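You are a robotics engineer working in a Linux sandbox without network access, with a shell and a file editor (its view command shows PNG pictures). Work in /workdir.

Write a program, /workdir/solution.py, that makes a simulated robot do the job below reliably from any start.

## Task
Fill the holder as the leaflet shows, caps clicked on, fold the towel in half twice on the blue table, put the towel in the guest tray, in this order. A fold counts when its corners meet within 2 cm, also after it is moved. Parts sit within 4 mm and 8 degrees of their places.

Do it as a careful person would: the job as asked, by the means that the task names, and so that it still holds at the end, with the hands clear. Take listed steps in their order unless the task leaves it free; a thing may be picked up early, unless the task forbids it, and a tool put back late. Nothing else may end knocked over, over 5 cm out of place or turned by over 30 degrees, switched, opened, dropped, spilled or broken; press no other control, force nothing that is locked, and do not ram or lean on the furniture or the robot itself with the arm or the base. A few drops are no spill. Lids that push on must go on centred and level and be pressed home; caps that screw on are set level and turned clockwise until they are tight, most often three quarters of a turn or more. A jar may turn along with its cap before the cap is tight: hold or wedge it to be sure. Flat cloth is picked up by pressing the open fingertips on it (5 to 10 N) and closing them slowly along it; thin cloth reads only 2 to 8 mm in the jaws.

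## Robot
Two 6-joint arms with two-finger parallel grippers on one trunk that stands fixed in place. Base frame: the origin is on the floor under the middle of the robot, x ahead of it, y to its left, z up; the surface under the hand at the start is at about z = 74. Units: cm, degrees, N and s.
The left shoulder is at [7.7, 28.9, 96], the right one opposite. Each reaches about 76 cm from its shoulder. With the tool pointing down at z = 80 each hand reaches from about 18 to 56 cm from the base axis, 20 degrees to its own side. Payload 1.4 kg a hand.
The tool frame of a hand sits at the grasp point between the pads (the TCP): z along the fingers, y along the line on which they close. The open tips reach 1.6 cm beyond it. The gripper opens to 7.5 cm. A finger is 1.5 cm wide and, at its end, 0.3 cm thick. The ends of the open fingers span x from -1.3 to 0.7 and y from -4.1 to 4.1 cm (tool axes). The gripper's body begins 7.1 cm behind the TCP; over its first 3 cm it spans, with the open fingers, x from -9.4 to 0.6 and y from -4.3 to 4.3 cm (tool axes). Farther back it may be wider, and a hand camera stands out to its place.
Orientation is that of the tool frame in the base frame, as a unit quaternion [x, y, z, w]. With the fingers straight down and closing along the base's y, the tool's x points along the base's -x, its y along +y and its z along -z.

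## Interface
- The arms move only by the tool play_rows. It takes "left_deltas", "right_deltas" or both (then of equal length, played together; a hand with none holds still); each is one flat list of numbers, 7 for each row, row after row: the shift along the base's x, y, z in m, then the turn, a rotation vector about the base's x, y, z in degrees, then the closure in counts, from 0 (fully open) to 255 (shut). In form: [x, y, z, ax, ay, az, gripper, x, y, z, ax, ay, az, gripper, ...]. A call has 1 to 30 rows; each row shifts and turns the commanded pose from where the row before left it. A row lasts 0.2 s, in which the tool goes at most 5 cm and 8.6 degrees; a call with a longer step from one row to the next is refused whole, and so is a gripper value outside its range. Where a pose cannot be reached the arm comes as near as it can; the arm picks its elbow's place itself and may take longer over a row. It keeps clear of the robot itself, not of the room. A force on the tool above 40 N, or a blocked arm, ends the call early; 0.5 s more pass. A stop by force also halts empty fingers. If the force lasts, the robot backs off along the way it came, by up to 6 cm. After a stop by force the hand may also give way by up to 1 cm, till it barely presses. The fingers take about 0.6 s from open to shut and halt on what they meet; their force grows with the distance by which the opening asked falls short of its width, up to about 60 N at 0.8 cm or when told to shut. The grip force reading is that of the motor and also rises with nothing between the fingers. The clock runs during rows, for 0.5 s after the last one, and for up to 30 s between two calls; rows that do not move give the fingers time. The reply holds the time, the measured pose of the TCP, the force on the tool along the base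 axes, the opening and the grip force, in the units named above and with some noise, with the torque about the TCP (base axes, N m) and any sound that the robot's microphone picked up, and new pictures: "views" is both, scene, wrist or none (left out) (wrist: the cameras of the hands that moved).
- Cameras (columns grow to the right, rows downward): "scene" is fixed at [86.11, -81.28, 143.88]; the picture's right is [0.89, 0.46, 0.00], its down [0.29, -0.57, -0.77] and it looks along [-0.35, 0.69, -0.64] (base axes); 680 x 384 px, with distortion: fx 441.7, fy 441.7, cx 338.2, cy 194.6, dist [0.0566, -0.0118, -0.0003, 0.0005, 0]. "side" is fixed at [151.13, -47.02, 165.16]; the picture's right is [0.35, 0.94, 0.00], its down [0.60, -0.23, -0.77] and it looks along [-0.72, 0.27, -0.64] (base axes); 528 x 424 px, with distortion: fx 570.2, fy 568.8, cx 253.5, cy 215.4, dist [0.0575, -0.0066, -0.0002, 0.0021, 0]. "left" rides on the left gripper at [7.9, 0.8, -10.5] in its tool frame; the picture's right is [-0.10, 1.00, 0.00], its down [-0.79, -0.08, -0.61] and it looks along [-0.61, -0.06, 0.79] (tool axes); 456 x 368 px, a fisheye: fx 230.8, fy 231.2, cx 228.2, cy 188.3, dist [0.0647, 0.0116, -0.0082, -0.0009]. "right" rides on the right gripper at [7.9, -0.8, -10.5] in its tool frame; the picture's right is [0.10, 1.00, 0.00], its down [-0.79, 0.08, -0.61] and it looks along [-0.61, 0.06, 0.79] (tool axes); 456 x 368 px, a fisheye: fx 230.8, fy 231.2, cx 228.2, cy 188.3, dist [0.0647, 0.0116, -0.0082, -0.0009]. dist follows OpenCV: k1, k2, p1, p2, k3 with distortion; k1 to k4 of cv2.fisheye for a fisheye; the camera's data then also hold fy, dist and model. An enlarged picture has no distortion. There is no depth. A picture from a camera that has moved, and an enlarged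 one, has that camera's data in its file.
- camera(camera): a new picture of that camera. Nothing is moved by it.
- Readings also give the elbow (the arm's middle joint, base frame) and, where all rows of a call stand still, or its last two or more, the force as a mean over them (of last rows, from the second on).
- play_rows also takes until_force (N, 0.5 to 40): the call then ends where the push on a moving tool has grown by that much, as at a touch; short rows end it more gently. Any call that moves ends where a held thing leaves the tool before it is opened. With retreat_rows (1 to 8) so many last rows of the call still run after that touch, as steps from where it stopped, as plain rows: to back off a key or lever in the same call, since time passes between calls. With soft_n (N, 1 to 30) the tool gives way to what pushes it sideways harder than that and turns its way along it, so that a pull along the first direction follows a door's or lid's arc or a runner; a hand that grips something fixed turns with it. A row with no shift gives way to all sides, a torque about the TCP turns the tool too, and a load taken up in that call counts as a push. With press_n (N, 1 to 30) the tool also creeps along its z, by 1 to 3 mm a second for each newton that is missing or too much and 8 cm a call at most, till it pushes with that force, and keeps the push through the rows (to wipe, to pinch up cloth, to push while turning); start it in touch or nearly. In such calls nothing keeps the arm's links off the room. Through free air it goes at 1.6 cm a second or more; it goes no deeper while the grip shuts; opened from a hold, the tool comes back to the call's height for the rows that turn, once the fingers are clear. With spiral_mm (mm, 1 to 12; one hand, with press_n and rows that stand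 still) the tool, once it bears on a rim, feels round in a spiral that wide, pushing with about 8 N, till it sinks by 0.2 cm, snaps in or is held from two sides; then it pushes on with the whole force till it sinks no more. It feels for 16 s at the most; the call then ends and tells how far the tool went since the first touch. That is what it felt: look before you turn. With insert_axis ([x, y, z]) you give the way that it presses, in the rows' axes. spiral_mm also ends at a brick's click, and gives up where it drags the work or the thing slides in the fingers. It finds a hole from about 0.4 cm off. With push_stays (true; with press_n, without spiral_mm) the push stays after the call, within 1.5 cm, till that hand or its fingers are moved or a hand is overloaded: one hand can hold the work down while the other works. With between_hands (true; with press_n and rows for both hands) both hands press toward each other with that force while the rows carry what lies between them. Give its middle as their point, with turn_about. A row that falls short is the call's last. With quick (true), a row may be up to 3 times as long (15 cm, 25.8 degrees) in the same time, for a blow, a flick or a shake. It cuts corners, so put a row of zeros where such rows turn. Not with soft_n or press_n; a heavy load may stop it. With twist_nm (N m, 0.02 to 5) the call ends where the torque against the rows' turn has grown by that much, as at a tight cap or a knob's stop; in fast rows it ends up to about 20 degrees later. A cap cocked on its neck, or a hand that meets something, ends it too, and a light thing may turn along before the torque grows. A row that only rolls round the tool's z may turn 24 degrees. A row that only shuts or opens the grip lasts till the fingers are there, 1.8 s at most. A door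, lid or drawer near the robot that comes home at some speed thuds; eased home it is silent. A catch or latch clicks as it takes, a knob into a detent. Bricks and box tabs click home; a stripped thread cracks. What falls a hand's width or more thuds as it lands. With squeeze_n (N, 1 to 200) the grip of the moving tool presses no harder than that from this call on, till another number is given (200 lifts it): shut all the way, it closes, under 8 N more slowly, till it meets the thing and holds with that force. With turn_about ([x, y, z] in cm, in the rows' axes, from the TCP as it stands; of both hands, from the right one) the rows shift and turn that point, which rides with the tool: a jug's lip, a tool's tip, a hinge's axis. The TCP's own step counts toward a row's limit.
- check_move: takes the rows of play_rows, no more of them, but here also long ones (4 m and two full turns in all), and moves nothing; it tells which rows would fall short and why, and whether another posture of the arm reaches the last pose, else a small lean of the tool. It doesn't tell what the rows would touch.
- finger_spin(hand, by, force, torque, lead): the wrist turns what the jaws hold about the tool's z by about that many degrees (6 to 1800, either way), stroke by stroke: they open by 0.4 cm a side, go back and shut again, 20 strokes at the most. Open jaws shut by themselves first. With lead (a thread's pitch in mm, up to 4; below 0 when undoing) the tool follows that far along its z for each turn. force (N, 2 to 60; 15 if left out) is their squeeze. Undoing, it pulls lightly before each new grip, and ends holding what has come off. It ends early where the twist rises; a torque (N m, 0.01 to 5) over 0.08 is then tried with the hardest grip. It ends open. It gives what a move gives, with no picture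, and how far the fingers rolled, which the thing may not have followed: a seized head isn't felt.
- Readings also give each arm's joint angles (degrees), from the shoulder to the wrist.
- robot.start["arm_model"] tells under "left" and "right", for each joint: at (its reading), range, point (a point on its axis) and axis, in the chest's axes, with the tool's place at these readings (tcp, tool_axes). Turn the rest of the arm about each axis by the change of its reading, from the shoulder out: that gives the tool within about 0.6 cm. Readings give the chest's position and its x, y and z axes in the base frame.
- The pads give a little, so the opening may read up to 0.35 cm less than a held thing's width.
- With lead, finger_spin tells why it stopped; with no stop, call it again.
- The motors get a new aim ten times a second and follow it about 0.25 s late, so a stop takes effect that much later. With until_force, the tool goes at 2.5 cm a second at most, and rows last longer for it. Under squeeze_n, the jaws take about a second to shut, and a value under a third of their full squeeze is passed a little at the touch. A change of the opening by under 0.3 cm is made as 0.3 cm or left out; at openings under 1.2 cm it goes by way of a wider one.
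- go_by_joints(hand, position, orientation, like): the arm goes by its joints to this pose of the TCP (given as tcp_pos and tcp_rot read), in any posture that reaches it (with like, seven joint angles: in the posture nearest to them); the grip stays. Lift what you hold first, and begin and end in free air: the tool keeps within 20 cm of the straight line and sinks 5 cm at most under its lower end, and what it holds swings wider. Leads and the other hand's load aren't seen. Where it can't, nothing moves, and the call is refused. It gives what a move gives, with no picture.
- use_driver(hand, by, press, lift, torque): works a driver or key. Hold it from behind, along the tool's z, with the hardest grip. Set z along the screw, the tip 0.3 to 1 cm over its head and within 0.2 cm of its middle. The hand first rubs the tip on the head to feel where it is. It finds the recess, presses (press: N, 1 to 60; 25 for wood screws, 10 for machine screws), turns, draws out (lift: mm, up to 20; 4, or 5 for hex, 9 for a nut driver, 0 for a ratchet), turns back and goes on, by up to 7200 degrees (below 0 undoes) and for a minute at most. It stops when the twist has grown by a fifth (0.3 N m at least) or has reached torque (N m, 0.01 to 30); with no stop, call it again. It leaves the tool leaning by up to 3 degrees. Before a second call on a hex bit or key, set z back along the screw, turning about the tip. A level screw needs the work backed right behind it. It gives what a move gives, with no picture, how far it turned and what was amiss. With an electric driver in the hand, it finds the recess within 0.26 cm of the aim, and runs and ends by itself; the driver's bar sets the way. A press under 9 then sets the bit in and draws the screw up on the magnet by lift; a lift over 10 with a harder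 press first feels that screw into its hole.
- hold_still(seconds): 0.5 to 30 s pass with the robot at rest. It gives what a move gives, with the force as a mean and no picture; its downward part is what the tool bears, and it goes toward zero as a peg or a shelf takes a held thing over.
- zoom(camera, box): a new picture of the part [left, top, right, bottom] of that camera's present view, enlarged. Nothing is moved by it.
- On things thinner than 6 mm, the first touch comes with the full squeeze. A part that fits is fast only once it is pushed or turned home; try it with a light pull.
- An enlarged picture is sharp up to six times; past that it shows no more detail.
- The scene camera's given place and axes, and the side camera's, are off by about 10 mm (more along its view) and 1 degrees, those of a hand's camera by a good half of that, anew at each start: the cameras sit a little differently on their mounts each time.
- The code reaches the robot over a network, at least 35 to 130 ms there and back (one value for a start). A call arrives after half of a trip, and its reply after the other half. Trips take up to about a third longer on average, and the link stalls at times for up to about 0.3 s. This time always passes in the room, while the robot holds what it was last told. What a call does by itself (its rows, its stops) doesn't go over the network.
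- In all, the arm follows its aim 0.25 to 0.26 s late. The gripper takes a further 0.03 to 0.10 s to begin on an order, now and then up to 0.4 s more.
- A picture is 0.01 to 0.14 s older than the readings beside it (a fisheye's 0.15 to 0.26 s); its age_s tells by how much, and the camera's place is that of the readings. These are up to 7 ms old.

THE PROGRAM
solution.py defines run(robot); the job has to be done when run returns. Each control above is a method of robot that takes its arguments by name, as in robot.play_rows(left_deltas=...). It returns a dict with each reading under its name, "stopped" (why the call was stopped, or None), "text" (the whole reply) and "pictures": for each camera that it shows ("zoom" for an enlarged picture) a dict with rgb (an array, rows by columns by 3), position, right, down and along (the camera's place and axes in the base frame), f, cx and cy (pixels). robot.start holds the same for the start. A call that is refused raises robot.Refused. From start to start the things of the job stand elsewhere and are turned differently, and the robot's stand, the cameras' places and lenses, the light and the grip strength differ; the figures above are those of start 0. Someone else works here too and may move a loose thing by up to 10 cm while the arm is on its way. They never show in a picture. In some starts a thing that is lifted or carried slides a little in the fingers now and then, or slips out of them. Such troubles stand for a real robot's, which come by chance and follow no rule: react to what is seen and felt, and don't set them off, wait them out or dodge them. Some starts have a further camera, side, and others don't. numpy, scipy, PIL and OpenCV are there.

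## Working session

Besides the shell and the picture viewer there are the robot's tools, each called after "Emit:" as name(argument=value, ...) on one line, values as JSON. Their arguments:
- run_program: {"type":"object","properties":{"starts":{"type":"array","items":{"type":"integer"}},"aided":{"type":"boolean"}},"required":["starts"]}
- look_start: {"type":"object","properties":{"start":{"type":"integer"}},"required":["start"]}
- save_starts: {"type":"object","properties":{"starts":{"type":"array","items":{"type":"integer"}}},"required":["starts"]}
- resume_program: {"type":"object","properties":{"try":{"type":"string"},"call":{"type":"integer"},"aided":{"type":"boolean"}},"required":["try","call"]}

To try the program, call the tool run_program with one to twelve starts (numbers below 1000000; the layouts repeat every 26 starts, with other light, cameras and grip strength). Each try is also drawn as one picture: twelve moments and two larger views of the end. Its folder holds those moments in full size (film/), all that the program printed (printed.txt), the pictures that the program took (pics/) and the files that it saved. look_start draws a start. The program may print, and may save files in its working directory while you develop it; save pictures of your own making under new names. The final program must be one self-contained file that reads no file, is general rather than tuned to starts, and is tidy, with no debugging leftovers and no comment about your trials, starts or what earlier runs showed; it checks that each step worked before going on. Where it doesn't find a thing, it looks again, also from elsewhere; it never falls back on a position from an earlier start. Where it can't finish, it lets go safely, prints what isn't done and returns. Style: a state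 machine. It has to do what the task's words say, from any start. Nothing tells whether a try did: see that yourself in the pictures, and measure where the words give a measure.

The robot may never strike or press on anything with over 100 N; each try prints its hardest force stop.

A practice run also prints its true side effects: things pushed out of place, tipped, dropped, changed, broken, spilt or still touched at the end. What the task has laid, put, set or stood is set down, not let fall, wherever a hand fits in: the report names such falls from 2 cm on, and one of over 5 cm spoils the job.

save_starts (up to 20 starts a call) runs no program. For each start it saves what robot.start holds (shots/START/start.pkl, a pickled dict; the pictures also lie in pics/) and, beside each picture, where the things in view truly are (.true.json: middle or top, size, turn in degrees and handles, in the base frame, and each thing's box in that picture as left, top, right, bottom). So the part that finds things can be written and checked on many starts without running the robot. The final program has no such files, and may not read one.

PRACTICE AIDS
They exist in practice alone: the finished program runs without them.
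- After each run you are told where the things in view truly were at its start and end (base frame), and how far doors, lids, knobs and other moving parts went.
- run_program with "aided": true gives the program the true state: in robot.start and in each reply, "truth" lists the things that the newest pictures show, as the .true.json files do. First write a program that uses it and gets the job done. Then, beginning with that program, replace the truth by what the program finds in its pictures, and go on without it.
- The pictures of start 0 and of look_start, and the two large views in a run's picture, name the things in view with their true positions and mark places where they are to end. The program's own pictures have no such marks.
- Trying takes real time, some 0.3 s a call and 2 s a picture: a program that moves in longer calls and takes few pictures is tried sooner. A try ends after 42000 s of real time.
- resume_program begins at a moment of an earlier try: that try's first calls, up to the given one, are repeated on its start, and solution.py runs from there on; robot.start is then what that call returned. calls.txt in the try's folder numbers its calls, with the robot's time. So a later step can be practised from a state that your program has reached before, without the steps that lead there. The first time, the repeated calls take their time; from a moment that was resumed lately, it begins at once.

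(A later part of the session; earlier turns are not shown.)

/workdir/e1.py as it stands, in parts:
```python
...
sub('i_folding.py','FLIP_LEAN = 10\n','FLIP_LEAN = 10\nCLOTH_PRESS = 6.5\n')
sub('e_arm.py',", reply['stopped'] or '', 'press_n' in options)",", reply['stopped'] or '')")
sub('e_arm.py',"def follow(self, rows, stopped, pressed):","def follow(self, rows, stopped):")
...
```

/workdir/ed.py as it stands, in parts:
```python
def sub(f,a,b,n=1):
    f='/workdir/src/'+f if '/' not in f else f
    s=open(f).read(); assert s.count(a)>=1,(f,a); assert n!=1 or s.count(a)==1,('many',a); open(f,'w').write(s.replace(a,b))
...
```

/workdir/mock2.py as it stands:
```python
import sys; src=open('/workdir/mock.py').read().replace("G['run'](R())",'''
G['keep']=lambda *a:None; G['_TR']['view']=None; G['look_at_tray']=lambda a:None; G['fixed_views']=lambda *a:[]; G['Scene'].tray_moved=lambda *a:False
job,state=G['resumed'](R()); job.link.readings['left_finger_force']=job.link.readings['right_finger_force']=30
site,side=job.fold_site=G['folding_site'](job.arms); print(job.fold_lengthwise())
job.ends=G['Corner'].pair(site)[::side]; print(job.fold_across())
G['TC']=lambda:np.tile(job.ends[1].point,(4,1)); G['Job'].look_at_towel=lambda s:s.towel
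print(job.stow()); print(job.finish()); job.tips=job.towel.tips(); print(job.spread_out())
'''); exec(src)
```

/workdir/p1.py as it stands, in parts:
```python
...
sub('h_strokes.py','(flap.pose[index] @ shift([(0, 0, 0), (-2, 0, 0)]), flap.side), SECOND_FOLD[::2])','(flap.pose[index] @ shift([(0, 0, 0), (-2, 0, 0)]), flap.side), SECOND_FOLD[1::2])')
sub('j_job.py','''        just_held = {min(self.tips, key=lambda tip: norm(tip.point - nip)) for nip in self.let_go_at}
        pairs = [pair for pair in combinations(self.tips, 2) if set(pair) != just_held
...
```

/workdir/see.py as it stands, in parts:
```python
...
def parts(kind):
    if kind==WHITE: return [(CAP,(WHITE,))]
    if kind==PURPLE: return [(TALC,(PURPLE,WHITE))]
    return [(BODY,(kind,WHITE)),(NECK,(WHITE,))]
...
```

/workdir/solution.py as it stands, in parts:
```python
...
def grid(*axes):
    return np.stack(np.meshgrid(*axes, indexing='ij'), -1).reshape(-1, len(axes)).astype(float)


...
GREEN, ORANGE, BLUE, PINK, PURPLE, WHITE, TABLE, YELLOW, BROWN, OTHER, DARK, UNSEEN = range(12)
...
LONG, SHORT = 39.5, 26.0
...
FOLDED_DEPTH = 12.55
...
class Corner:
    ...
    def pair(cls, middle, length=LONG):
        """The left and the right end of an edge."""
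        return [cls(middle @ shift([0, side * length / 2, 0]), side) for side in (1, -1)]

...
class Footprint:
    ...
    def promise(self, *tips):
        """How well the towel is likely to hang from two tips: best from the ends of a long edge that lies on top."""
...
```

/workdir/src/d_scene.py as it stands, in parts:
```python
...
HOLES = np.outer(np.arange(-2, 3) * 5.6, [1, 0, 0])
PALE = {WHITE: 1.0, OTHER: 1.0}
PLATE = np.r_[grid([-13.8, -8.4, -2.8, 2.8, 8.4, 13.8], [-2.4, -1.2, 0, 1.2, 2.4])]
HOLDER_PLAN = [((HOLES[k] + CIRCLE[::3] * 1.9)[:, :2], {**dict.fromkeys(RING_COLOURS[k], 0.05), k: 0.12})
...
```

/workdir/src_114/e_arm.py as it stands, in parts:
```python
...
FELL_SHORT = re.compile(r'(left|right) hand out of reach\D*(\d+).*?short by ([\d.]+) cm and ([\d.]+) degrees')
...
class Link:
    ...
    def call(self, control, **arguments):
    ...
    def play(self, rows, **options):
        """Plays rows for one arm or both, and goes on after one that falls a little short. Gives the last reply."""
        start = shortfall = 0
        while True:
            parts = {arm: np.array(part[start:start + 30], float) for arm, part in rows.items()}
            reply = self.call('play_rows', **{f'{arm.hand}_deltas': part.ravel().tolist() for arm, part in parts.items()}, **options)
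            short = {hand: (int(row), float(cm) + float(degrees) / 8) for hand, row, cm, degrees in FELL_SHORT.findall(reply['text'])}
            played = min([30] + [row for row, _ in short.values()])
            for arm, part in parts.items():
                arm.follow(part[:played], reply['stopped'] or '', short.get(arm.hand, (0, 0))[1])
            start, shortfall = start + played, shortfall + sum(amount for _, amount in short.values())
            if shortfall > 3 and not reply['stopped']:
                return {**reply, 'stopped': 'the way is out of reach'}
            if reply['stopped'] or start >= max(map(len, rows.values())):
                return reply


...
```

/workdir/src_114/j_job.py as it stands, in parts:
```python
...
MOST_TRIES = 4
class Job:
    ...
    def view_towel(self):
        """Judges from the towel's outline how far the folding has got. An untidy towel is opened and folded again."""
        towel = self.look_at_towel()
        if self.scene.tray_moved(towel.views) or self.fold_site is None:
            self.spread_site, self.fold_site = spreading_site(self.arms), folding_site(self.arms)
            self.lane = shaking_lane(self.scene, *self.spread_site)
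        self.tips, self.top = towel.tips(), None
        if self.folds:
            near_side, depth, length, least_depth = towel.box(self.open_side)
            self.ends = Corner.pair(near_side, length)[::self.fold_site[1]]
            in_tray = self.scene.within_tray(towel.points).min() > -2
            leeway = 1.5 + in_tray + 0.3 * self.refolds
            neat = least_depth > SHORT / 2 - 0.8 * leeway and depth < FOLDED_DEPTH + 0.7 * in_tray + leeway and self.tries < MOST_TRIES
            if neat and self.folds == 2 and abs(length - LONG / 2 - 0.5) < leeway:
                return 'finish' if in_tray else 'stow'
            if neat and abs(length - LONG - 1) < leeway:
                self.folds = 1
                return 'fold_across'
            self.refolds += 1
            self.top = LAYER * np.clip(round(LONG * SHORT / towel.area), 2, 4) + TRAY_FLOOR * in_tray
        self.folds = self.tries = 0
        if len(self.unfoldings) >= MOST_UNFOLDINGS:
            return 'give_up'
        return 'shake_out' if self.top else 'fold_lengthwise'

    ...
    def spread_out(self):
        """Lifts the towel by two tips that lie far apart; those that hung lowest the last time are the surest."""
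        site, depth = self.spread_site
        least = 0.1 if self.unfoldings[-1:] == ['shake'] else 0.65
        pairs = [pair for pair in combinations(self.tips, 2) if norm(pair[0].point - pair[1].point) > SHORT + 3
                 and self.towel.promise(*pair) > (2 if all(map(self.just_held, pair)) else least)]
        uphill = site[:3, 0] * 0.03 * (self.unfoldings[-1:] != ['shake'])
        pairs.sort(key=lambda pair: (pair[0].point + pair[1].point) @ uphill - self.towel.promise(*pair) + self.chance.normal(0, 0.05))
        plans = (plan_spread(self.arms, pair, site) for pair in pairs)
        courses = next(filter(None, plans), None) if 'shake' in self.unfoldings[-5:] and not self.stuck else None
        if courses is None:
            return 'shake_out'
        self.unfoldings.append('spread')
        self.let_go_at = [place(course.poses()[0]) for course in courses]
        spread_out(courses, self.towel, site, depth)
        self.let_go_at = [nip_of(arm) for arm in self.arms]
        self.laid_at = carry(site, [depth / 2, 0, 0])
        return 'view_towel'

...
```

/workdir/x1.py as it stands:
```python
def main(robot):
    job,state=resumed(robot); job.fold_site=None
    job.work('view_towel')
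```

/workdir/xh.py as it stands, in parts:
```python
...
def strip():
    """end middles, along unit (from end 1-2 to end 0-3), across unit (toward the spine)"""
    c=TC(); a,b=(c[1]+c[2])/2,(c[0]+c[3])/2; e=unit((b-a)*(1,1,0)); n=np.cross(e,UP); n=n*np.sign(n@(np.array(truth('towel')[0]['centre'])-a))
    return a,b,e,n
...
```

```bash
cd /workdir && time ./mjall
```

```text
0 spread un [ -6.  -31.5] 0 24 [2.3, 1.3] True fold [40. -7.] un [ -9.  -25.5] -8 1 [(1.2, -1), (1.3, -1)] flip [inf, 1.4] r 7.6 35.0 berth [-0.5 -0. ] 0 room 57.3 32s
1 spread un [-30.  -31.5] 0 24 [1.3, 1.1] True fold [32.  7.] un [ -9. -27.] 0 1 [(1.2, -1), (1.1, 1)] flip [1.2, inf] l 16.9 50.0 berth [-1.7  0. ] 0 room 35.4 r 2.6 12.5 berth [0.7 0. ] 0 room 35.9 28s
2 spread un [ -9.  -31.5] 0 24 [1.1, 1.6] True fold [34. 30.] un [-12.  -25.5] -8 1 [(1.1, 1), (1.6, 1)] flip [1.1, inf] l 3.1 12.5 berth [0.7 0. ] 0 room 38.6 20s
3 spread un [-30.  -31.5] 0 24 [1.2, 1.1] True fold [36.  5.] un [-12.  -28.5] 0 1 [(1.1, -1), (1.1, 1)] flip [1.5, inf] r 3.0 5.0 berth [0.7 0. ] 0 room 38.2 17s
4 spread un [-18. -24.] -16 16 [2.1, 2.1] True fold [25. 32.] un [-12. -24.] -16 1 [(1.4, 1), (2.1, 1)] flip [1.2, inf] l 4.7 35.0 berth [0.7 0. ] 0 room 53.2 r 17.0 20.0 berth [ 0.7 -1.2] 0 room 52.2 29s
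5 spread un [-12.  -31.5] 0 24 [1.1, 1.1] True fold [32.  6.] un [-18. -27.] 0 1 [(1.1, -1), (1.1, 1)] flip [1.2, inf] r 2.6 12.5 berth [0.7 0. ] 0 room 40.8 14s
6 spread un [-12.  -31.5] 0 24 [1.1, 1.1] True fold [32.  6.] un [-18. -27.] 0 1 [(1.1, -1), (1.1, 1)] flip [1.2, inf] r 2.6 12.5 berth [0.7 0. ] 0 room 44.1 18s
7 spread un [-33. -24.] -16 19 [2.2, 2.0] True fold [39. 18.] un [-12. -24.] -16 1 [(1.2, -1), (2.1, 1)] flip [1.3, inf] r 16.1 27.5 berth [-1.7 -1.2] 0 room 57.4 27s
8 spread un [-15.  -31.5] 0 24 [1.5, 1.2] True fold [43.  9.] un [ -9.  -25.5] 8 1 [(1.5, 1), (1.2, 1)] flip [1.8, inf] l 5.9 35.0 berth [ 0.7 -0.1] -8 room 2.8 r 14.9 5.0 berth [-0.6  1.5] 156 room -0.4 26s
9 spread un [-21.  -31.5] 0 24 [1.2, 1.1] True fold [37.  9.] un [ -6. -27.] 0 1 [(1.1, -1), (1.1, 1)] flip [1.3, inf] l 23.6 50.0 berth [-1.7  1.3] 8 room 38.7 r 2.7 12.5 berth [0.7 0. ] 0 room 40.0 27s
10 spread un [-30.  -31.5] 0 24 [1.3, 1.1] True fold [32.  7.] un [ -9. -27.] 0 1 [(1.2, -1), (1.1, 1)] flip [1.2, inf] r 2.6 12.5 berth [0.7 0. ] 0 room 41.2 18s
11 spread un [ -3. -30.] 0 22 [2.0, 1.5] True fold [41. -0.] un [ -3.  -25.5] -8 1 [(1.1, -1), (1.5, -1)] flip [inf, 1.8] r 8.1 35.0 berth [0.7 0. ] 0 room 58.9 22s
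12 spread un [-12.  -31.5] 0 24 [1.1, 1.1] True fold [32.  6.] un [-18. -27.] 0 1 [(1.1, -1), (1.1, 1)] flip [1.2, inf] r 3.5 12.5 berth [1.9 0. ] 0 room 48.8 13s
13 spread un [-30.  -31.5] 0 24 [1.3, 1.1] True fold [32.  7.] un [ -9. -27.] 0 1 [(1.2, -1), (1.1, 1)] flip [1.2, inf] r 2.6 12.5 berth [0.7 0. ] 0 room 37.2 20s
14 spread un [ -3.  -31.5] 0 24 [1.3, 1.3] True fold [36.  9.] un [-18.  -22.5] -16 1 [(1.2, -1), (1.3, 1)] flip [1.5, inf] r 7.3 35.0 berth [0.7 0. ] 0 room 60.1 18s
15 spread un [ -3. -30.] 0 22 [3.1, 1.3] True fold [38. -3.] un [ -3. -24.] -8 1 [(1.2, -1), (1.3, -1)] flip [inf, 1.8] r 6.1 35.0 berth [0.7 0. ] 0 room 56.8 17s
16 spread un [ -3.  -31.5] 0 24 [1.5, 1.5] True fold [42. -9.] un [ -6.  -25.5] -8 1 [(1.2, -1), (1.5, -1)] flip [inf, 1.4] r 10.9 27.5 berth [-0.5 -1.2] 0 room 61.4 22s
17 spread un [ -3. -30.] 0 22 [3.5, 1.2] True fold [38. -7.] un [ -0. -27.] -8 1 [(1.2, -1), (1.3, -1)] flip [inf, 1.4] r 6.1 35.0 berth [ 0.7 -0. ] 0 room 53.5 15s
18 spread un [-21. -24.] 0 16 [1.3, 1.1] True fold [26. 17.] un [ -9.  -22.5] 0 1 [(1.3, 1), (1.1, 1)] flip [1.1, inf] l 7.5 12.5 berth [0.7 0. ] 0 room 25.1 r 3.9 5.0 berth [-0.7  0. ] 180 room 4.4 15s
19 spread un [-33. -27.] -8 22 [1.4, 1.1] True fold [30.  5.] un [-12. -24.] 0 1 [(1.2, -1), (1.1, 1)] flip [1.2, inf] r 2.6 12.5 berth [0.7 0. ] 0 room 32.3 26s
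20 spread un [-30.  -31.5] 0 24 [1.3, 1.1] True fold [32.  7.] un [ -9. -27.] 0 1 [(1.2, -1), (1.1, 1)] flip [1.2, inf] r 2.7 12.5 berth [0.7 0. ] 0 room 48.7 18s
21 spread un [-33. -27.] -8 22 [1.4, 1.1] True fold [30.  5.] un [-12. -24.] 0 1 [(1.2, -1), (1.1, 1)] flip [1.2, inf] r 2.6 12.5 berth [0.7 0. ] 0 room 37.5 16s
22 spread un [-33.  -25.5] 16 22 [1.6, 1.2] True fold [25.  7.] un [ -9. -24.] 0 1 [(1.4, -1), (1.1, 1)] flip [1.2, inf] r 3.3 -2.5 berth [0.7 0. ] 0 room 37.7 26s
23 spread un [-18.  -31.5] 0 24 [1.3, 1.1] True fold [32.  8.] un [ -0. -27.] 0 1 [(1.2, -1), (1.1, 1)] flip [1.2, inf] r 3.3 5.0 berth [0.7 0. ] 0 room 44.8 17s
24 spread un [-33.  -25.5] 16 22 [1.6, 1.2] True fold [25.  7.] un [ -9. -24.] 0 1 [(1.4, -1), (1.1, 1)] flip [1.2, inf] r 4.1 -10.0 berth [ 0.7 -0. ] 0 room 24.6 23s
25 spread un [-33. -27.] -8 22 [1.2, 1.1] True fold [30.  8.] un [-15. -24.] -8 1 [(1.2, -1), (1.1, 1)] flip [1.1, inf] r 3.5 -2.5 berth [0.7 0. ] 0 room 32.1 14s
real	5m24.831s
user	9m56.713s
sys	0m18.603s
```

```bash
cd /workdir && grep -n "gap" mock.py mock2.py | head; cat fin.py; cat src/a_geometry.py
```

```text
mock.py:20:            r[h+'_tcp_pos']=P[:3,3]; r[h+'_tcp_rot']=G['Rotation'].from_matrix(P[:3,:3]).as_quat(); r[h+'_finger_gap']=max(.4,7.5*(1-rows[-1,6]/255))
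import glob,re,sys,numpy as np
for run in sorted(sum((glob.glob('runs/%s_*'%a) for a in sys.argv[1:]),[])):
    out=[]
    for l in open(run+'/log.txt'):
        if 'FINISH' in l:
            c=np.array(eval(re.search(r'\[\[.*?\]\]',l).group())); n=np.linalg.norm
            out.append('%.1f/%.1f(3d %.1f) u%s'%(n((c-np.roll(c,1,0))[:,:2],axis=1).max(),n((c-np.roll(c,2,0))[:,:2],axis=1).max(),n(c-np.roll(c,1,0),axis=1).max(),l.split()[7]))
    print(run[-3:],'L%d'%(int(run[-3:])%26),' | '.join(out))
"""Fill the bottle holder, click the caps on, fold the towel twice and lay it in the guest tray.

The cameras calibrate the arms on the things that stand on the table; a state machine then works
through the job and looks after every step. Units: cm, degrees, N. Poses are 4 x 4 matrices.
"""
import re
from itertools import combinations, permutations, product

import cv2
import numpy as np
from scipy import ndimage
from scipy.spatial import cKDTree
from scipy.spatial.transform import Rotation

HANDS = ('left', 'right')
UP = np.array([0.0, 0.0, 1.0])
TABLE_Z = 74.0


class Trouble(Exception):
    """A step did not go as planned; the state machine decides what comes next."""


# ---------------------------------------------------------------------------------------------
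# Geometry
# ---------------------------------------------------------------------------------------------

def norm(v):
    return np.linalg.norm(v, axis=-1)


def unit(v):
    return v / (norm(v)[..., None] + 1e-12)


def wrap(degrees):
    return (degrees + 180) % 360 - 180


def azimuth(v):
    return np.degrees(np.arctan2(v[..., 1], v[..., 0]))


def level(degrees):
    """The level unit vector with this azimuth."""
    a = np.radians(degrees)
    return np.stack([np.cos(a), np.sin(a), 0 * a], -1)


def at_height(point, z):
    return np.array([point[0], point[1], z], float)


def shift(v):
    v = np.asarray(v, float)
    pose = np.tile(np.eye(4), v.shape[:-1] + (1, 1))
    pose[..., :3, 3] = v
    return pose


def turn(axis, degrees):
    """Rotation about x (0), y (1) or z (2); takes arrays of angles too."""
    a = np.radians(degrees)
    i, j = (axis + 1) % 3, (axis + 2) % 3
    pose = np.tile(np.eye(4), np.shape(a) + (1, 1))
    pose[..., i, i] = pose[..., j, j] = np.cos(a)
    pose[..., j, i] = np.sin(a)
    pose[..., i, j] = -np.sin(a)
    return pose


def twist(step):
    """Pose from a shift (first three numbers) and a rotation vector (last three)."""
    pose = shift(step[:3])
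    pose[:3, :3] = Rotation.from_rotvec(step[3:], degrees=True).as_matrix()
    return pose


def difference(a, b):
    """Shift and rotation vector, along the base axes, that lead from pose a to pose b."""
    spin = Rotation.from_matrix(b[..., :3, :3] @ np.swapaxes(a[..., :3, :3], -1, -2))
    return np.concatenate([b[..., :3, 3] - a[..., :3, 3], spin.as_rotvec(degrees=True)], -1)


def stepped(pose, step):
    """The pose, shifted and turned in place along the base axes."""
    moved = twist(step) @ pose
    moved[:3, 3] = pose[:3, 3] + step[:3]
    return moved


def between(a, b, shares):
    step = difference(a, b)
    return np.array([stepped(a, step * share) for share in shares])


def raised(pose, height):
    return shift(np.multiply.outer(height, UP)) @ pose


def carry(pose, points):
    return np.asarray(points, float) @ np.swapaxes(pose[..., :3, :3], -1, -2) + (
        pose[..., None, :3, 3] if pose.ndim > 2 else pose[:3, 3])


def place(pose):
    return pose[..., :3, 3]


def flat_pose(x, y, yaw, z=TABLE_Z):
    return shift([x, y, z]) @ turn(2, yaw)


def grid(*axes):
    return np.stack(np.meshgrid(*axes, indexing='ij'), -1).reshape(-1, len(axes)).astype(float)


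inverse = np.linalg.inv
FINGERS_DOWN = np.diag([-1.0, 1.0, -1.0, 1.0])


def tool_pose(point, heading, tilt=0.0, roll=0.0):
    """Fingers down, then tilted so that they point toward the heading."""
    return shift(point) @ turn(2, heading) @ turn(1, -np.asarray(tilt)) @ turn(2, roll) @ FINGERS_DOWN


class Linkage:
    """Kinematics of one arm: yaw, three pitches, a sideways swing and a roll."""

    AXES = (2, 1, 1, 1, 0, 2)
    OFFSETS = ((0, 0, 0), (2, 0, 0), (0, 0, 26.4), (24.5, 0, 6), (0, 0, -7.4), (0, 0, 0))
    TCP = np.array([4.4, 0, 16.63])
    # Mass (kg), the link that bears it and its place on that link.
    MASSES = ((1.2, 1, (0, 0, 13.2)), (0.9, 2, (12.2, 0, 3)), (0.45, 3, (0, 0, -3.7)),
              (0.4, 4, (0, 0, -3)), (0.55, 5, (-0.5, 0, -9)))
    STIFFNESS = np.radians([80, 80, 80, 10, 10, 10])

    def __init__(self, hand):
        self.side = 1 if hand == 'left' else -1
        self.base = np.array([6.0, 30.0 * self.side, 96.0])
        self.low = np.array([-160.5 - 12.5 * self.side, -88, -88, -178, -88, -118])
        self.high = np.array([160.5 - 12.5 * self.side, 118, 85, -2, 88, 118])

    def angles(self, reading):
        q, side = reading, self.side
        return np.array([-side * q[0], q[1], q[3] - 90, q[4] - 90, side * (q[5] - 90), side * q[6]])

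    def links(self, angles):
        """Poses of the six links and of the tool."""
        pose, poses = shift(self.base), []
        for joint, (axis, offset) in enumerate(zip(self.AXES, self.OFFSETS)):
            pose = pose @ shift(offset) @ turn(axis, angles[..., joint])
            poses.append(pose)
        return np.stack(poses + [pose @ FINGERS_DOWN @ shift(self.TCP)], -3)

    def tool(self, angles):
        return self.links(angles)[..., 6, :, :]

    def joint_axes(self, links):
        return np.stack([links[..., joint, :3, axis] for joint, axis in enumerate(self.AXES)], -2)

    def torques(self, angles):
        """What gravity asks of each joint, in N m."""
        links = self.links(angles)
        axes, total = self.joint_axes(links), np.zeros(angles.shape)
        for mass, link, point in self.MASSES:
            lever = place(links[..., link, :, :] @ shift(point))[..., None, :] - place(links)[..., :6, :]
            total += (np.cross(lever, -0.0981 * mass * UP) * axes).sum(-1) * (np.arange(6) <= link)
        return total

    def strain(self, angles, point, force):
        """How far the joints must be commanded past these angles to push on a point with this force."""
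        links = self.links(angles)
        torques = (np.cross(point - place(links)[:6], force) * self.joint_axes(links)).sum(-1) / 100
        return torques / self.STIFFNESS

    def solve(self, pose):
        """Joint angles for tool poses, and how many cm farther the arm could stretch."""
        wrist = place(pose @ shift(-self.TCP)) - self.base
        yaw = azimuth(wrist)
        m = turn(2, -yaw) @ pose @ FINGERS_DOWN
        swing = -np.arcsin(np.clip(m[..., 1, 2], -1, 1))
        pitch = np.arctan2(m[..., 0, 2], m[..., 2, 2])
        roll = np.arctan2(m[..., 1, 0], m[..., 1, 1])
        out = norm(wrist[..., :2]) - 2 + 7.4 * np.sin(pitch)
        high = wrist[..., 2] + 7.4 * np.cos(pitch)
        upper, fore = 26.4, np.hypot(24.5, 6)
        cosine = (out ** 2 + high ** 2 - upper ** 2 - fore ** 2) / (2 * upper * fore)
        bend = np.arccos(np.clip(cosine, -1, 1))
        shoulder = np.arctan2(out, high) - np.arctan2(fore * np.sin(bend), upper + fore * np.cos(bend))
        elbow = bend - np.pi / 2 + np.arctan2(6, 24.5)
        rest = np.degrees(np.stack([shoulder, elbow, pitch - shoulder - elbow, swing, roll], -1))
        return wrap(np.concatenate([np.asarray(yaw)[..., None], rest], -1)), upper + fore - np.hypot(out, high)

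    def slack(self, angles):
        """Degrees left to the nearest joint limit."""
        return np.minimum(angles - self.low, self.high - angles).min(-1)
```

```bash
cd /workdir && cat src/b_vision.py src/c_calibration.py | cut -c1-200 | head -330
```

```text
# ---------------------------------------------------------------------------------------------
# Pictures
# ---------------------------------------------------------------------------------------------

GREEN, ORANGE, BLUE, PINK, PURPLE, WHITE, TABLE, YELLOW, BROWN, OTHER, DARK, UNSEEN = range(12)
BOTTLES = (GREEN, ORANGE, BLUE, PINK, PURPLE)
CAP = WHITE
NAMES = ('shampoo', 'hair oil', 'body wash', 'lotion', 'talc', 'cap')

# Each colour is a segment in the plane of log(R/G) and log(B/G), counted from the table's blue.
PALETTE = ((GREEN, (-0.20, -0.50), (-0.65, -0.68)), (GREEN, (-0.25, -0.35), (-0.55, -0.60)),
           (ORANGE, (0.66, -0.80), (0.85, -1.45)), (BLUE, (-0.33, 0.20), (-0.65, 0.33)),
           (PINK, (0.60, -0.04), (0.85, 0.05)), (PURPLE, (0.45, 0.27), (0.62, 0.46)),
           (WHITE, (0.19, -0.20), (0.27, -0.33)), (TABLE, (-0.06, 0.03), (0.04, -0.04)),
           (YELLOW, (0.39, -0.75), (0.50, -1.60)), (BROWN, (0.52, -0.36), (0.58, -0.66)),
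           (OTHER, (0.30, -0.48), (0.34, -0.56)))
RING_COLOURS = ((GREEN, TABLE), (ORANGE, BROWN), (BLUE, TABLE), (PINK, PURPLE), (PURPLE, PINK, TABLE))

# Round things as (radius, height) from their foot.
BODY = ((1.45, 0.0), (1.6, 0.2), (1.6, 5.6), (1.28, 6.2))
NECK = ((0.72, 6.2), (0.72, 7.0), (0.57, 7.2))
SHAKER = ((1.45, 0.0), (1.6, 0.2), (1.6, 6.2), (1.5, 6.6))
LID = ((1.25, 0.0), (1.25, 1.55), (1.1, 1.7))
RING = ((2.2, 0.0),)
CIRCLE = level(np.arange(0.0, 360.0, 10.0))


def colour_table():
    chroma = grid(*[(np.arange(256) - 128) / 64] * 2)
    distance = np.full((len(chroma), DARK), 9.0)
    for colour, start, end in PALETTE:
        along = np.subtract(end, start)
        share = np.clip((chroma - start) @ along / (along @ along), 0, 1)
        distance[:, colour] = np.minimum(distance[:, colour], norm(chroma - start - share[:, None] * along))
    return distance.argmin(1).astype(np.uint8).reshape(256, 256)


COLOUR_TABLE = colour_table()


class View:
    """A picture with its lens, its camera's pose and a colour label for each pixel."""

    def __init__(self, picture, blue=None):
        u, _, vt = np.linalg.svd(np.c_[picture['right'], picture['down'], picture['along']])
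        self.given = shift(picture['position'])
        self.given[:3, :3] = u @ vt
        self.pose = self.given
        self.focal = np.array([picture['f'], picture.get('fy', picture['f'])], float)
        self.centre = np.array([picture['cx'], picture['cy']], float)
        self.fisheye = picture.get('model') == 'fisheye'
        self.k = np.zeros(5) if picture.get('dist') is None else np.array(picture['dist'], float)
        self.image = cv2.GaussianBlur(picture['rgb'].astype(np.float32), (0, 0), 0.7)
        self.size = np.array(self.image.shape[1::-1])
        logs, light = np.log(self.image + 4), self.image.max(-1)
        chroma = logs[..., ::2] - logs[..., 1:2]
        self.blue = self.table_blue(chroma[::3, ::3].reshape(-1, 2), light[::3, ::3].ravel(), blue)
        index = np.clip((chroma - self.blue[:2]) * 64 + 128.5, 0, 255).astype(np.uint8)
        self.labels = COLOUR_TABLE[index[..., 0], index[..., 1]]
        dull = np.isin(self.labels, (WHITE, OTHER))
        dark = (light < self.blue[2] * np.where(dull, 0.62, 0.22)).astype(np.uint8)
        thick = cv2.morphologyEx(dark, cv2.MORPH_OPEN, np.ones((4, 4), np.uint8)) & dark
        if self.fisheye:
            # A small dark patch on its own is the shaded side of something white, not a part of the robot.
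            _, patches, stats, _ = cv2.connectedComponentsWithStats(dark)
            small = (stats[:, 4] < 1000) & (np.bincount(patches.ravel(), thick.ravel()) > 0)
            dark[small[patches] & (self.labels == WHITE) & (light > 0.2 * self.blue[2])] = 0
        self.labels[dark > 0] = OTHER
        self.labels[thick & dark > 0] = DARK

    @staticmethod
    def table_blue(chroma, light, known):
        """Chroma and brightness of the table in this picture: the reference for all colours."""
        guess = np.array([-0.21, 0.18, 105.0]) if known is None else known
        near = (norm(chroma - guess[:2]) < (0.2 if known is None else 0.06)) & (light > 40)
        if near.mean() < (0.03 if known is None else 0.08):
            return guess
        for _ in range(5):
            middle = np.median(chroma[near], 0)
            near = (norm(chroma - middle) < 0.09) & (light > 40)
        return np.r_[middle, np.median(light[near])]

    @property
    def eye(self):
        return self.pose[:3, 3]

    def scale(self, point):
        """Pixels to the cm at that point."""
        return self.focal[0] / norm(point - self.eye)

    def project(self, points):
        local = (np.asarray(points, float) - self.eye) @ self.pose[:3, :3]
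        k, side = self.k, local[..., :2]
        if self.fisheye:
            radius = norm(side) + 1e-9
            angle = np.minimum(np.arctan2(radius, local[..., 2]), 1.5)
            xy = side * (angle * np.polyval(np.r_[k[::-1], 1], angle ** 2) / radius)[..., None]
        else:
            xy = self.distort(np.clip(side / np.maximum(local[..., 2:], 1e-3), -9, 9))
        return xy * self.focal + self.centre

    def distort(self, xy):
        k, square = self.k, np.minimum((xy ** 2).sum(-1, keepdims=True), 2)
        radial = 1 + square * (k[0] + square * (k[1] + square * k[4]))
        return xy * (radial + 2 * (xy @ k[[3, 2]])[..., None]) + square * k[[3, 2]]

    def bearing(self, pixels):
        """Unit vectors in the camera's own axes."""
        seen = (np.asarray(pixels, float) - self.centre) / self.focal
        if self.fisheye:
            radius = angle = norm(seen)[..., None] + 1e-9
            for _ in range(8):
                angle = radius / np.polyval(np.r_[self.k[::-1], 1], angle ** 2)
            return np.concatenate([seen / radius * np.sin(angle), np.cos(angle)], -1)
        xy = seen
        for _ in range(6):
            xy = xy + seen - self.distort(xy)
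        return unit(np.concatenate([xy, np.ones_like(xy[..., :1])], -1))

    def ray(self, pixels):
        return self.bearing(pixels) @ self.pose[:3, :3].T

    def on_plane(self, pixels, z):
        ray = self.ray(pixels)
        return self.eye + ray * (z - self.eye[2]) / ray[..., 2:]

    @staticmethod
    def sample(image, pixels, fill=0, blend=cv2.INTER_LINEAR):
        flat = np.asarray(pixels, np.float32).reshape(-1, 2)
        rows = np.resize(flat, (len(flat) // 512 + 1, 512, 2))
        values = cv2.remap(image, rows, None, blend, borderMode=cv2.BORDER_CONSTANT, borderValue=(fill,) * 3)
        return values.reshape(-1, *image.shape[2:])[:len(flat)].reshape(np.shape(pixels)[:-1] + image.shape[2:])

    def label(self, pixels):
        return self.sample(self.labels, pixels, UNSEEN, cv2.INTER_NEAREST)

    def label_at(self, points):
        return self.label(self.project(points))

    def hull(self, points):
        return cv2.convexHull(self.project(points).astype(np.float32))[:, 0]


def solid(profile):
    return np.concatenate([CIRCLE * radius + height * UP for radius, height in profile])


def shape_of(kind):
    """Parts of a thing, each as profile, colours and the height under which it is ignored."""
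    if kind == CAP:
        return [(LID, (WHITE,), -1)]
    if kind == PURPLE:
        return [(SHAKER, (PURPLE, WHITE), -1)]
    return [(BODY, (kind, WHITE) + (BROWN,) * (kind == ORANGE), -1), (NECK, (WHITE,), -1)]


def middle_of(kind):
    return UP * (0.85 if kind == CAP else 3.3)


def width_of(kind):
    return 2.5 if kind == CAP else 3.2


def resting(kind, foot, heading=0.0, attitude=0.0):
    """The pose of a thing over this point, tipped toward the heading by the attitude (0: it stands)."""
    middle, angle = middle_of(kind), np.radians(attitude)
    height = middle[2] * abs(np.cos(angle)) + width_of(kind) / 2 * abs(np.sin(angle))
    return raised(shift(foot), height) @ turn(2, heading) @ turn(1, attitude) @ shift(-middle)


def hulls_of(view, shape, pose):
    return [view.hull(carry(pose, solid(profile))) for profile, _, _ in shape]


def inside(polygon, pixels, margin=0.0):
    """Which pixels lie in a convex polygon that has been grown by the margin."""
    sides = np.roll(polygon, -1, 0) - polygon
    outward = unit(np.c_[sides[:, 1], -sides[:, 0]])
    return ((pixels[:, None] - polygon) * outward).sum(-1).max(1) < margin


def silhouette(view, profile, pose, count):
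    """Evenly spread points on a part's outline, in its own axes, and their normals in the picture."""
    points = solid(profile)
    pixels = view.project(carry(pose, points))
    start = cv2.convexHull(pixels.astype(np.float32), returnPoints=False)[:, 0]
    end = np.roll(start, -1)
    sides = pixels[end] - pixels[start]
    way = np.r_[0, np.cumsum(norm(sides) + 1e-9)]
    steps = (np.arange(count) + 0.5) / count * way[-1]
    k = np.searchsorted(way, steps) - 1
    share = ((steps - way[k]) / (way[k + 1] - way[k]))[:, None]
    return points[start[k]] * (1 - share) + points[end[k]] * share, unit(np.c_[sides[k, 1], -sides[k, 0]])


def find_edges(view, pixels, normals, reach, colours):
    """How far along each normal the given colours end, and how clear that edge is (0 to 1)."""
    step = max(0.5, reach / 14)
    width = max(2, round(2.5 / step))
    count = int(reach / step) + width + 3
    way = np.arange(-count, count + 1) * step
    lines = pixels[:, None] + normals[:, None] * way[:, None]
    labels = view.label(lines)
    kernel = np.r_[np.ones(width), 0, -np.ones(width)] / width
    drop, plain = (ndimage.correlate1d(np.isin(labels, some).astype(float), kernel, axis=1, mode='nearest')
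                   * (abs(way) <= reach) for some in (colours, colours[:1]))
    drop = np.where(drop.max(1, keepdims=True) > 0.7, drop, np.maximum(drop, plain))
    hidden = ndimage.correlate1d((labels >= DARK).astype(float), np.maximum(-kernel, 0), axis=1, mode='nearest')
    best = (drop * (1 - 0.4 * (way / reach) ** 2)).argmax(1)
    slope = norm(np.gradient(view.sample(view.image, lines), axis=1))
    offset = way[best]
    for _ in range(3):
        weight = slope ** 2 * np.exp(-0.5 * ((way - offset[:, None]) / max(1.5, step * 1.2)) ** 2) + 1e-9
        offset = weight @ way / weight.sum(1)
    row = np.arange(len(pixels))
    return offset, np.clip((drop[row, best] - 0.4) / 0.4, 0, 1) * (hidden[row, best] < 0.6)


def trace(view, shape, pose, reach, covers):
    """A thing's visible outline: its points, their normals, the measured pixels and their weights."""
    hulls, found = hulls_of(view, shape, pose), []
    for index, (profile, colours, floor) in enumerate(shape):
        points, normals = silhouette(view, profile, pose, 24 if index else 48)
        pixels = view.project(carry(pose, points))
        keep = points[:, 2] > floor
        for hull in list(covers) + hulls[index + 1:]:
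            keep &= ~inside(hull, pixels, 1.5)
        if keep.any():
            offset, weight = find_edges(view, pixels[keep], normals[keep], reach, colours)
            found.append((points[keep], normals[keep], pixels[keep] + normals[keep] * offset[:, None], weight))
    return [np.concatenate(column) for column in zip(*found)]


def fit_outline(view, shape, pose, freedom, reach, covers=()):
    """Moves a thing within the given freedoms (steps of one sigma) till its outline fits the picture.

    Gives the pose, the share of the outline that fits, and the sum of the normals' outer products.
    """
    freedom = np.asarray(freedom, float)
    scale = view.scale(place(pose))
    amounts, nudges = np.zeros(len(freedom)), np.eye(len(freedom)) * 1e-3
    for pixels_off in (max(reach * scale, 3), max(reach * scale / 2.5, 2.5), max(0.12 * scale, 2)):
        outline = trace(view, shape, stepped(pose, amounts @ freedom), pixels_off, covers)
        if not outline or outline[3].sum() < 4:
            return pose, 0.0, np.zeros((2, 2))
        points, normals, measured, clear = outline
        misses = [((view.project(carry(stepped(pose, (amounts + nudge) @ freedom), points)) - measured)
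                   * normals).sum(1) for nudge in np.vstack([0 * amounts, nudges])]
        slopes, change = (np.array(misses[1:]) - misses[0]).T / 1e-3, 0 * amounts
        for widen in (3, 2, 1, 1, 1, 1):
            miss = misses[0] + slopes @ change
            weight = clear / (1 + (miss / (widen * max(pixels_off / 3, 0.8))) ** 2) ** 2
            normal = slopes.T @ (slopes * weight[:, None]) + np.eye(len(amounts))
            change = -np.linalg.solve(normal, amounts + slopes.T @ (weight * misses[0]))
        amounts = amounts + change
    good = clear * (abs(misses[0] + slopes @ change) < max(1.1, 0.09 * scale))
    return stepped(pose, amounts @ freedom), good.sum() / max(len(good), 24), (normals * good[:, None]).T @ normals


def spot(view, shape, pose, reach, covers=()):
    """Fits an outline by sliding it across the line of sight; a thing that lies is turned as well."""
    sight = unit(place(pose) - view.eye)
    across = unit(np.cross(sight, view.pose[:3, 1]))
    freedom = np.c_[5 * np.array([across, np.cross(sight, across)]), np.zeros((2, 3))]
    if abs(pose[2, 2]) < 0.5:
        freedom = np.r_[freedom, [[0, 0, 0, 0, 0, 15]]]
    return fit_outline(view, shape, pose, freedom, reach, covers)


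def end_vote(view, kind, pose):
    """Looks at the end that faces the camera: 1 if it suits this pose, -1 if it is the other end, else 0.

    The foot of a cap shows its dark bore, the top of the shaker its six holes.
    """
    top = (view.eye - place(pose)) @ pose[:3, 2] > 0
    centre = middle_of(kind) * 2 * top
    sight = view.eye - carry(pose, centre)
    sharpness = unit(sight) @ pose[:3, 2] * (1 if top else -1) * view.focal[0] / norm(sight)
    pixels = view.project(carry(pose, CIRCLE * np.array([0.4, 0.68, 0.8, 1.05])[:, None, None] + centre))
    if kind not in (CAP, PURPLE) or sharpness < (4 if kind == CAP else 6) or np.mean(view.label(pixels[3]) == kind) < 0.9:
        return 0
    light = np.log(view.sample(view.image, pixels).sum(-1) + 9)
    if kind == CAP:
        bore = np.median(light[3]) - np.median(light[0])
        marked = int(bore > 0.28) - int(abs(bore) < 0.1)
        return -marked if top else marked
    holes = abs(np.fft.rfft(light[1:3])[:, 6]).max() / 18
    marked = int(holes > 0.035) - int(holes < 0.02)
    return marked if top else -marked


def best_match(view, kind, pose, reach):
    """Slides a thing's mask over the labels near its pose: the best pose and its score."""
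    scale = view.scale(place(pose))
    hulls = hulls_of(view, shape_of(kind), pose)
    corners, zoom = np.concatenate(hulls), min(1, 5 / scale)
    rim = max(2, round(0.5 * scale * zoom))
    origin = corners.min(0) - (rim + 1) / zoom
    size = np.ceil((corners.max(0) - origin) * zoom + rim + 2).astype(int)
    if size.max() > 200 or size.min() < 5:
        return pose, -1.0
    masks = [cv2.fillConvexPoly(np.zeros(size[::-1], np.uint8), np.round((hull - origin) * zoom * 16).astype(np.int32),
                                1, shift=4) for hull in hulls]
    whole = np.max(masks, 0)
    inner = cv2.dilate(whole, np.ones((3, 3), np.uint8)) if rim > 2 else whole
    around = cv2.dilate(whole, cv2.getStructuringElement(cv2.MORPH_ELLIPSE, (2 * rim + 1,) * 2)) > inner
    span = int(reach * scale * zoom) + 1
    window = np.stack(np.meshgrid(np.arange(-span, size[0] + span), np.arange(-span, size[1] + span)), -1)
    labels = view.label(window / zoom + origin)

    def cover(mask, values):
        table = np.array([values.get(colour, 0) for colour in range(UNSEEN + 1)], np.float32)
        return cv2.matchTemplate(table[labels], mask.astype(np.float32), cv2.TM_CCORR) / max(mask.sum(), 1)

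    if kind == CAP:
        nearby = {WHITE: 1.2, YELLOW: 0.8, OTHER: 0.6, BROWN: 0.4, DARK: 0.3, UNSEEN: 0.3}
        score = cover(whole, {WHITE: 1}) - cover(around, {**dict.fromkeys(BOTTLES, 0.2), **nearby})
    else:
        body = masks[0] > masks[1] if len(masks) > 1 else whole
        shades = {kind: 1, WHITE: 0.8, DARK: 0.3, OTHER: 0.3, BROWN: 0.9 * (kind == ORANGE)}
        score = (np.minimum(cover(body, {kind: 2.5, BROWN: shades[BROWN]}), cover(body, shades))
                 - cover(around, {kind: 1.2, WHITE: 0.45, OTHER: 0.25, BROWN: 0.4}))
        if len(masks) > 1:
            score -= 0.25 * (1 - cover(masks[1], {WHITE: 1, OTHER: 0.7}))
    row, column = np.unravel_index(score.argmax(), score.shape)
    middle = carry(pose, middle_of(kind))
    moved = view.on_plane(view.project(middle) + np.array([column - span, row - span]) / zoom, middle[2])
    return shift(moved - middle) @ pose, float(score[row, column])
```

```bash
cd /workdir && sed -i 's/max(.4,7.5/max(.9,7.5/' mock.py && cat > build.py <<'E'
import glob,sys
src='\n\n\n'.join(open(f).read().strip() for f in sorted(glob.glob('/workdir/src/[a-z]_*.py')))+'\n'
open('/workdir/core.py','w').write(src)
if len(sys.argv)>1:
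    extra=''.join('\n'+open('/workdir/'+f).read() for f in sys.argv[1:] if f!='final')
    open('/workdir/solution.py','w').write(src+extra)
E
cat > lint.py <<'E'
import ast,re,collections,builtins
s=open('/workdir/core.py').read(); t=ast.parse(s)
use=collections.Counter(); defs=[]
for n in ast.walk(t):
    if isinstance(n,ast.Name) and isinstance(n.ctx,ast.Load): use[n.id]+=1
    if isinstance(n,ast.Attribute):
        if isinstance(n.ctx,ast.Load): use[n.attr]+=1
        else: defs.append((n.attr,n.lineno))
    if isinstance(n,ast.Constant) and isinstance(n.value,str): use[n.value]+=1
    if isinstance(n,(ast.FunctionDef,ast.ClassDef)): defs.append((n.name,n.lineno))
    if isinstance(n,ast.alias): defs.append((n.asname or n.name,n.lineno))
for n in t.body:
    if isinstance(n,ast.Assign): defs+=[(x.id,x.lineno) for g in n.targets for x in ast.walk(g) if isinstance(x,ast.Name)]
print('unused',[d for d in defs if not use[d[0]] and d[0] not in('__init__','run')])
for f in ast.walk(t):
    if isinstance(f,ast.FunctionDef):
        L={x.id for x in ast.walk(f) if isinstance(x,ast.Name) and isinstance(x.ctx,ast.Load)}
        S={x.id for x in ast.walk(f) if isinstance(x,ast.Name) and isinstance(x.ctx,ast.Store)}|{a.arg for a in f.args.args}
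        if S-L-{'_','self'}: print('unused local',f.name,S-L-{'_','self'})
print('long',[(i+1,len(l)) for i,l in enumerate(s.split('\n')) if len(l)>130], sum(len(l)>120 for l in s.split('\n')))
E
python build.py dev.py x1.py; timeout 500 python mock2.py 058_start107 396 | tail -5; python lint.py
```

```text
view_towel
view_towel
Done: the holder is filled and the folded towel lies in the tray.
None
view_towel
unused [('PALE', 801)]
long [(1324, 133), (1325, 134), (3023, 135), (3058, 135)] 49
```

```bash
cd /workdir && cat > /tmp/e.py <<'E'
import sys; sys.path.insert(0,'/workdir')
from ed import *
sub('d_scene.py','PALE = {WHITE: 1.0, OTHER: 1.0}\n','')
sub('d_scene.py','PLATE = np.r_[grid([-13.8, -8.4, -2.8, 2.8, 8.4, 13.8], [-2.4, -1.2, 0, 1.2, 2.4])]','PLATE = grid([-13.8, -8.4, -2.8, 2.8, 8.4, 13.8], [-2.4, -1.2, 0, 1.2, 2.4])')
sub('e_arm.py','''            reply = self.call('play_rows', **{f'{arm.hand}_deltas': part.ravel().tolist() for arm, part in parts.items()}, **options)
            short = {hand: (int(row), float(cm) + float(degrees) / 8) for hand, row, cm, degrees in FELL_SHORT.findall(reply['text'])}
''','''            deltas = {f'{arm.hand}_deltas': part.ravel().tolist() for arm, part in parts.items()}
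            reply = self.call('play_rows', **deltas, **options)
            short = {hand: (int(row), float(cm) + float(degrees) / 8)
                     for hand, row, cm, degrees in FELL_SHORT.findall(reply['text'])}
''')
sub('j_job.py','''            neat = least_depth > SHORT / 2 - 0.8 * leeway and depth < FOLDED_DEPTH + 0.7 * in_tray + leeway and self.tries < MOST_TRIES
''','''            neat = (least_depth > SHORT / 2 - 0.8 * leeway and depth < FOLDED_DEPTH + 0.7 * in_tray + leeway
                    and self.tries < MOST_TRIES)
''')
sub('j_job.py','''        pairs.sort(key=lambda pair: (pair[0].point + pair[1].point) @ uphill - self.towel.promise(*pair) + self.chance.normal(0, 0.05))
''','''        pairs.sort(key=lambda pair: (pair[0].point + pair[1].point) @ uphill - self.towel.promise(*pair)
                   + self.chance.normal(0, 0.05))
''')
E
python /tmp/e.py; ls FILM; python build.py dev.py x1.py; timeout 500 python mock2.py 058_start107 396 | tail -3; python build.py final; python lint.py; python -c "import solution"; wc solution.py
```

```text
Done: the holder is filled and the folded towel lies in the tray.
None
view_towel
unused []
long [] 45
  3145  18519 156210 solution.py
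ls: cannot access 'FILM': No such file or directory
```

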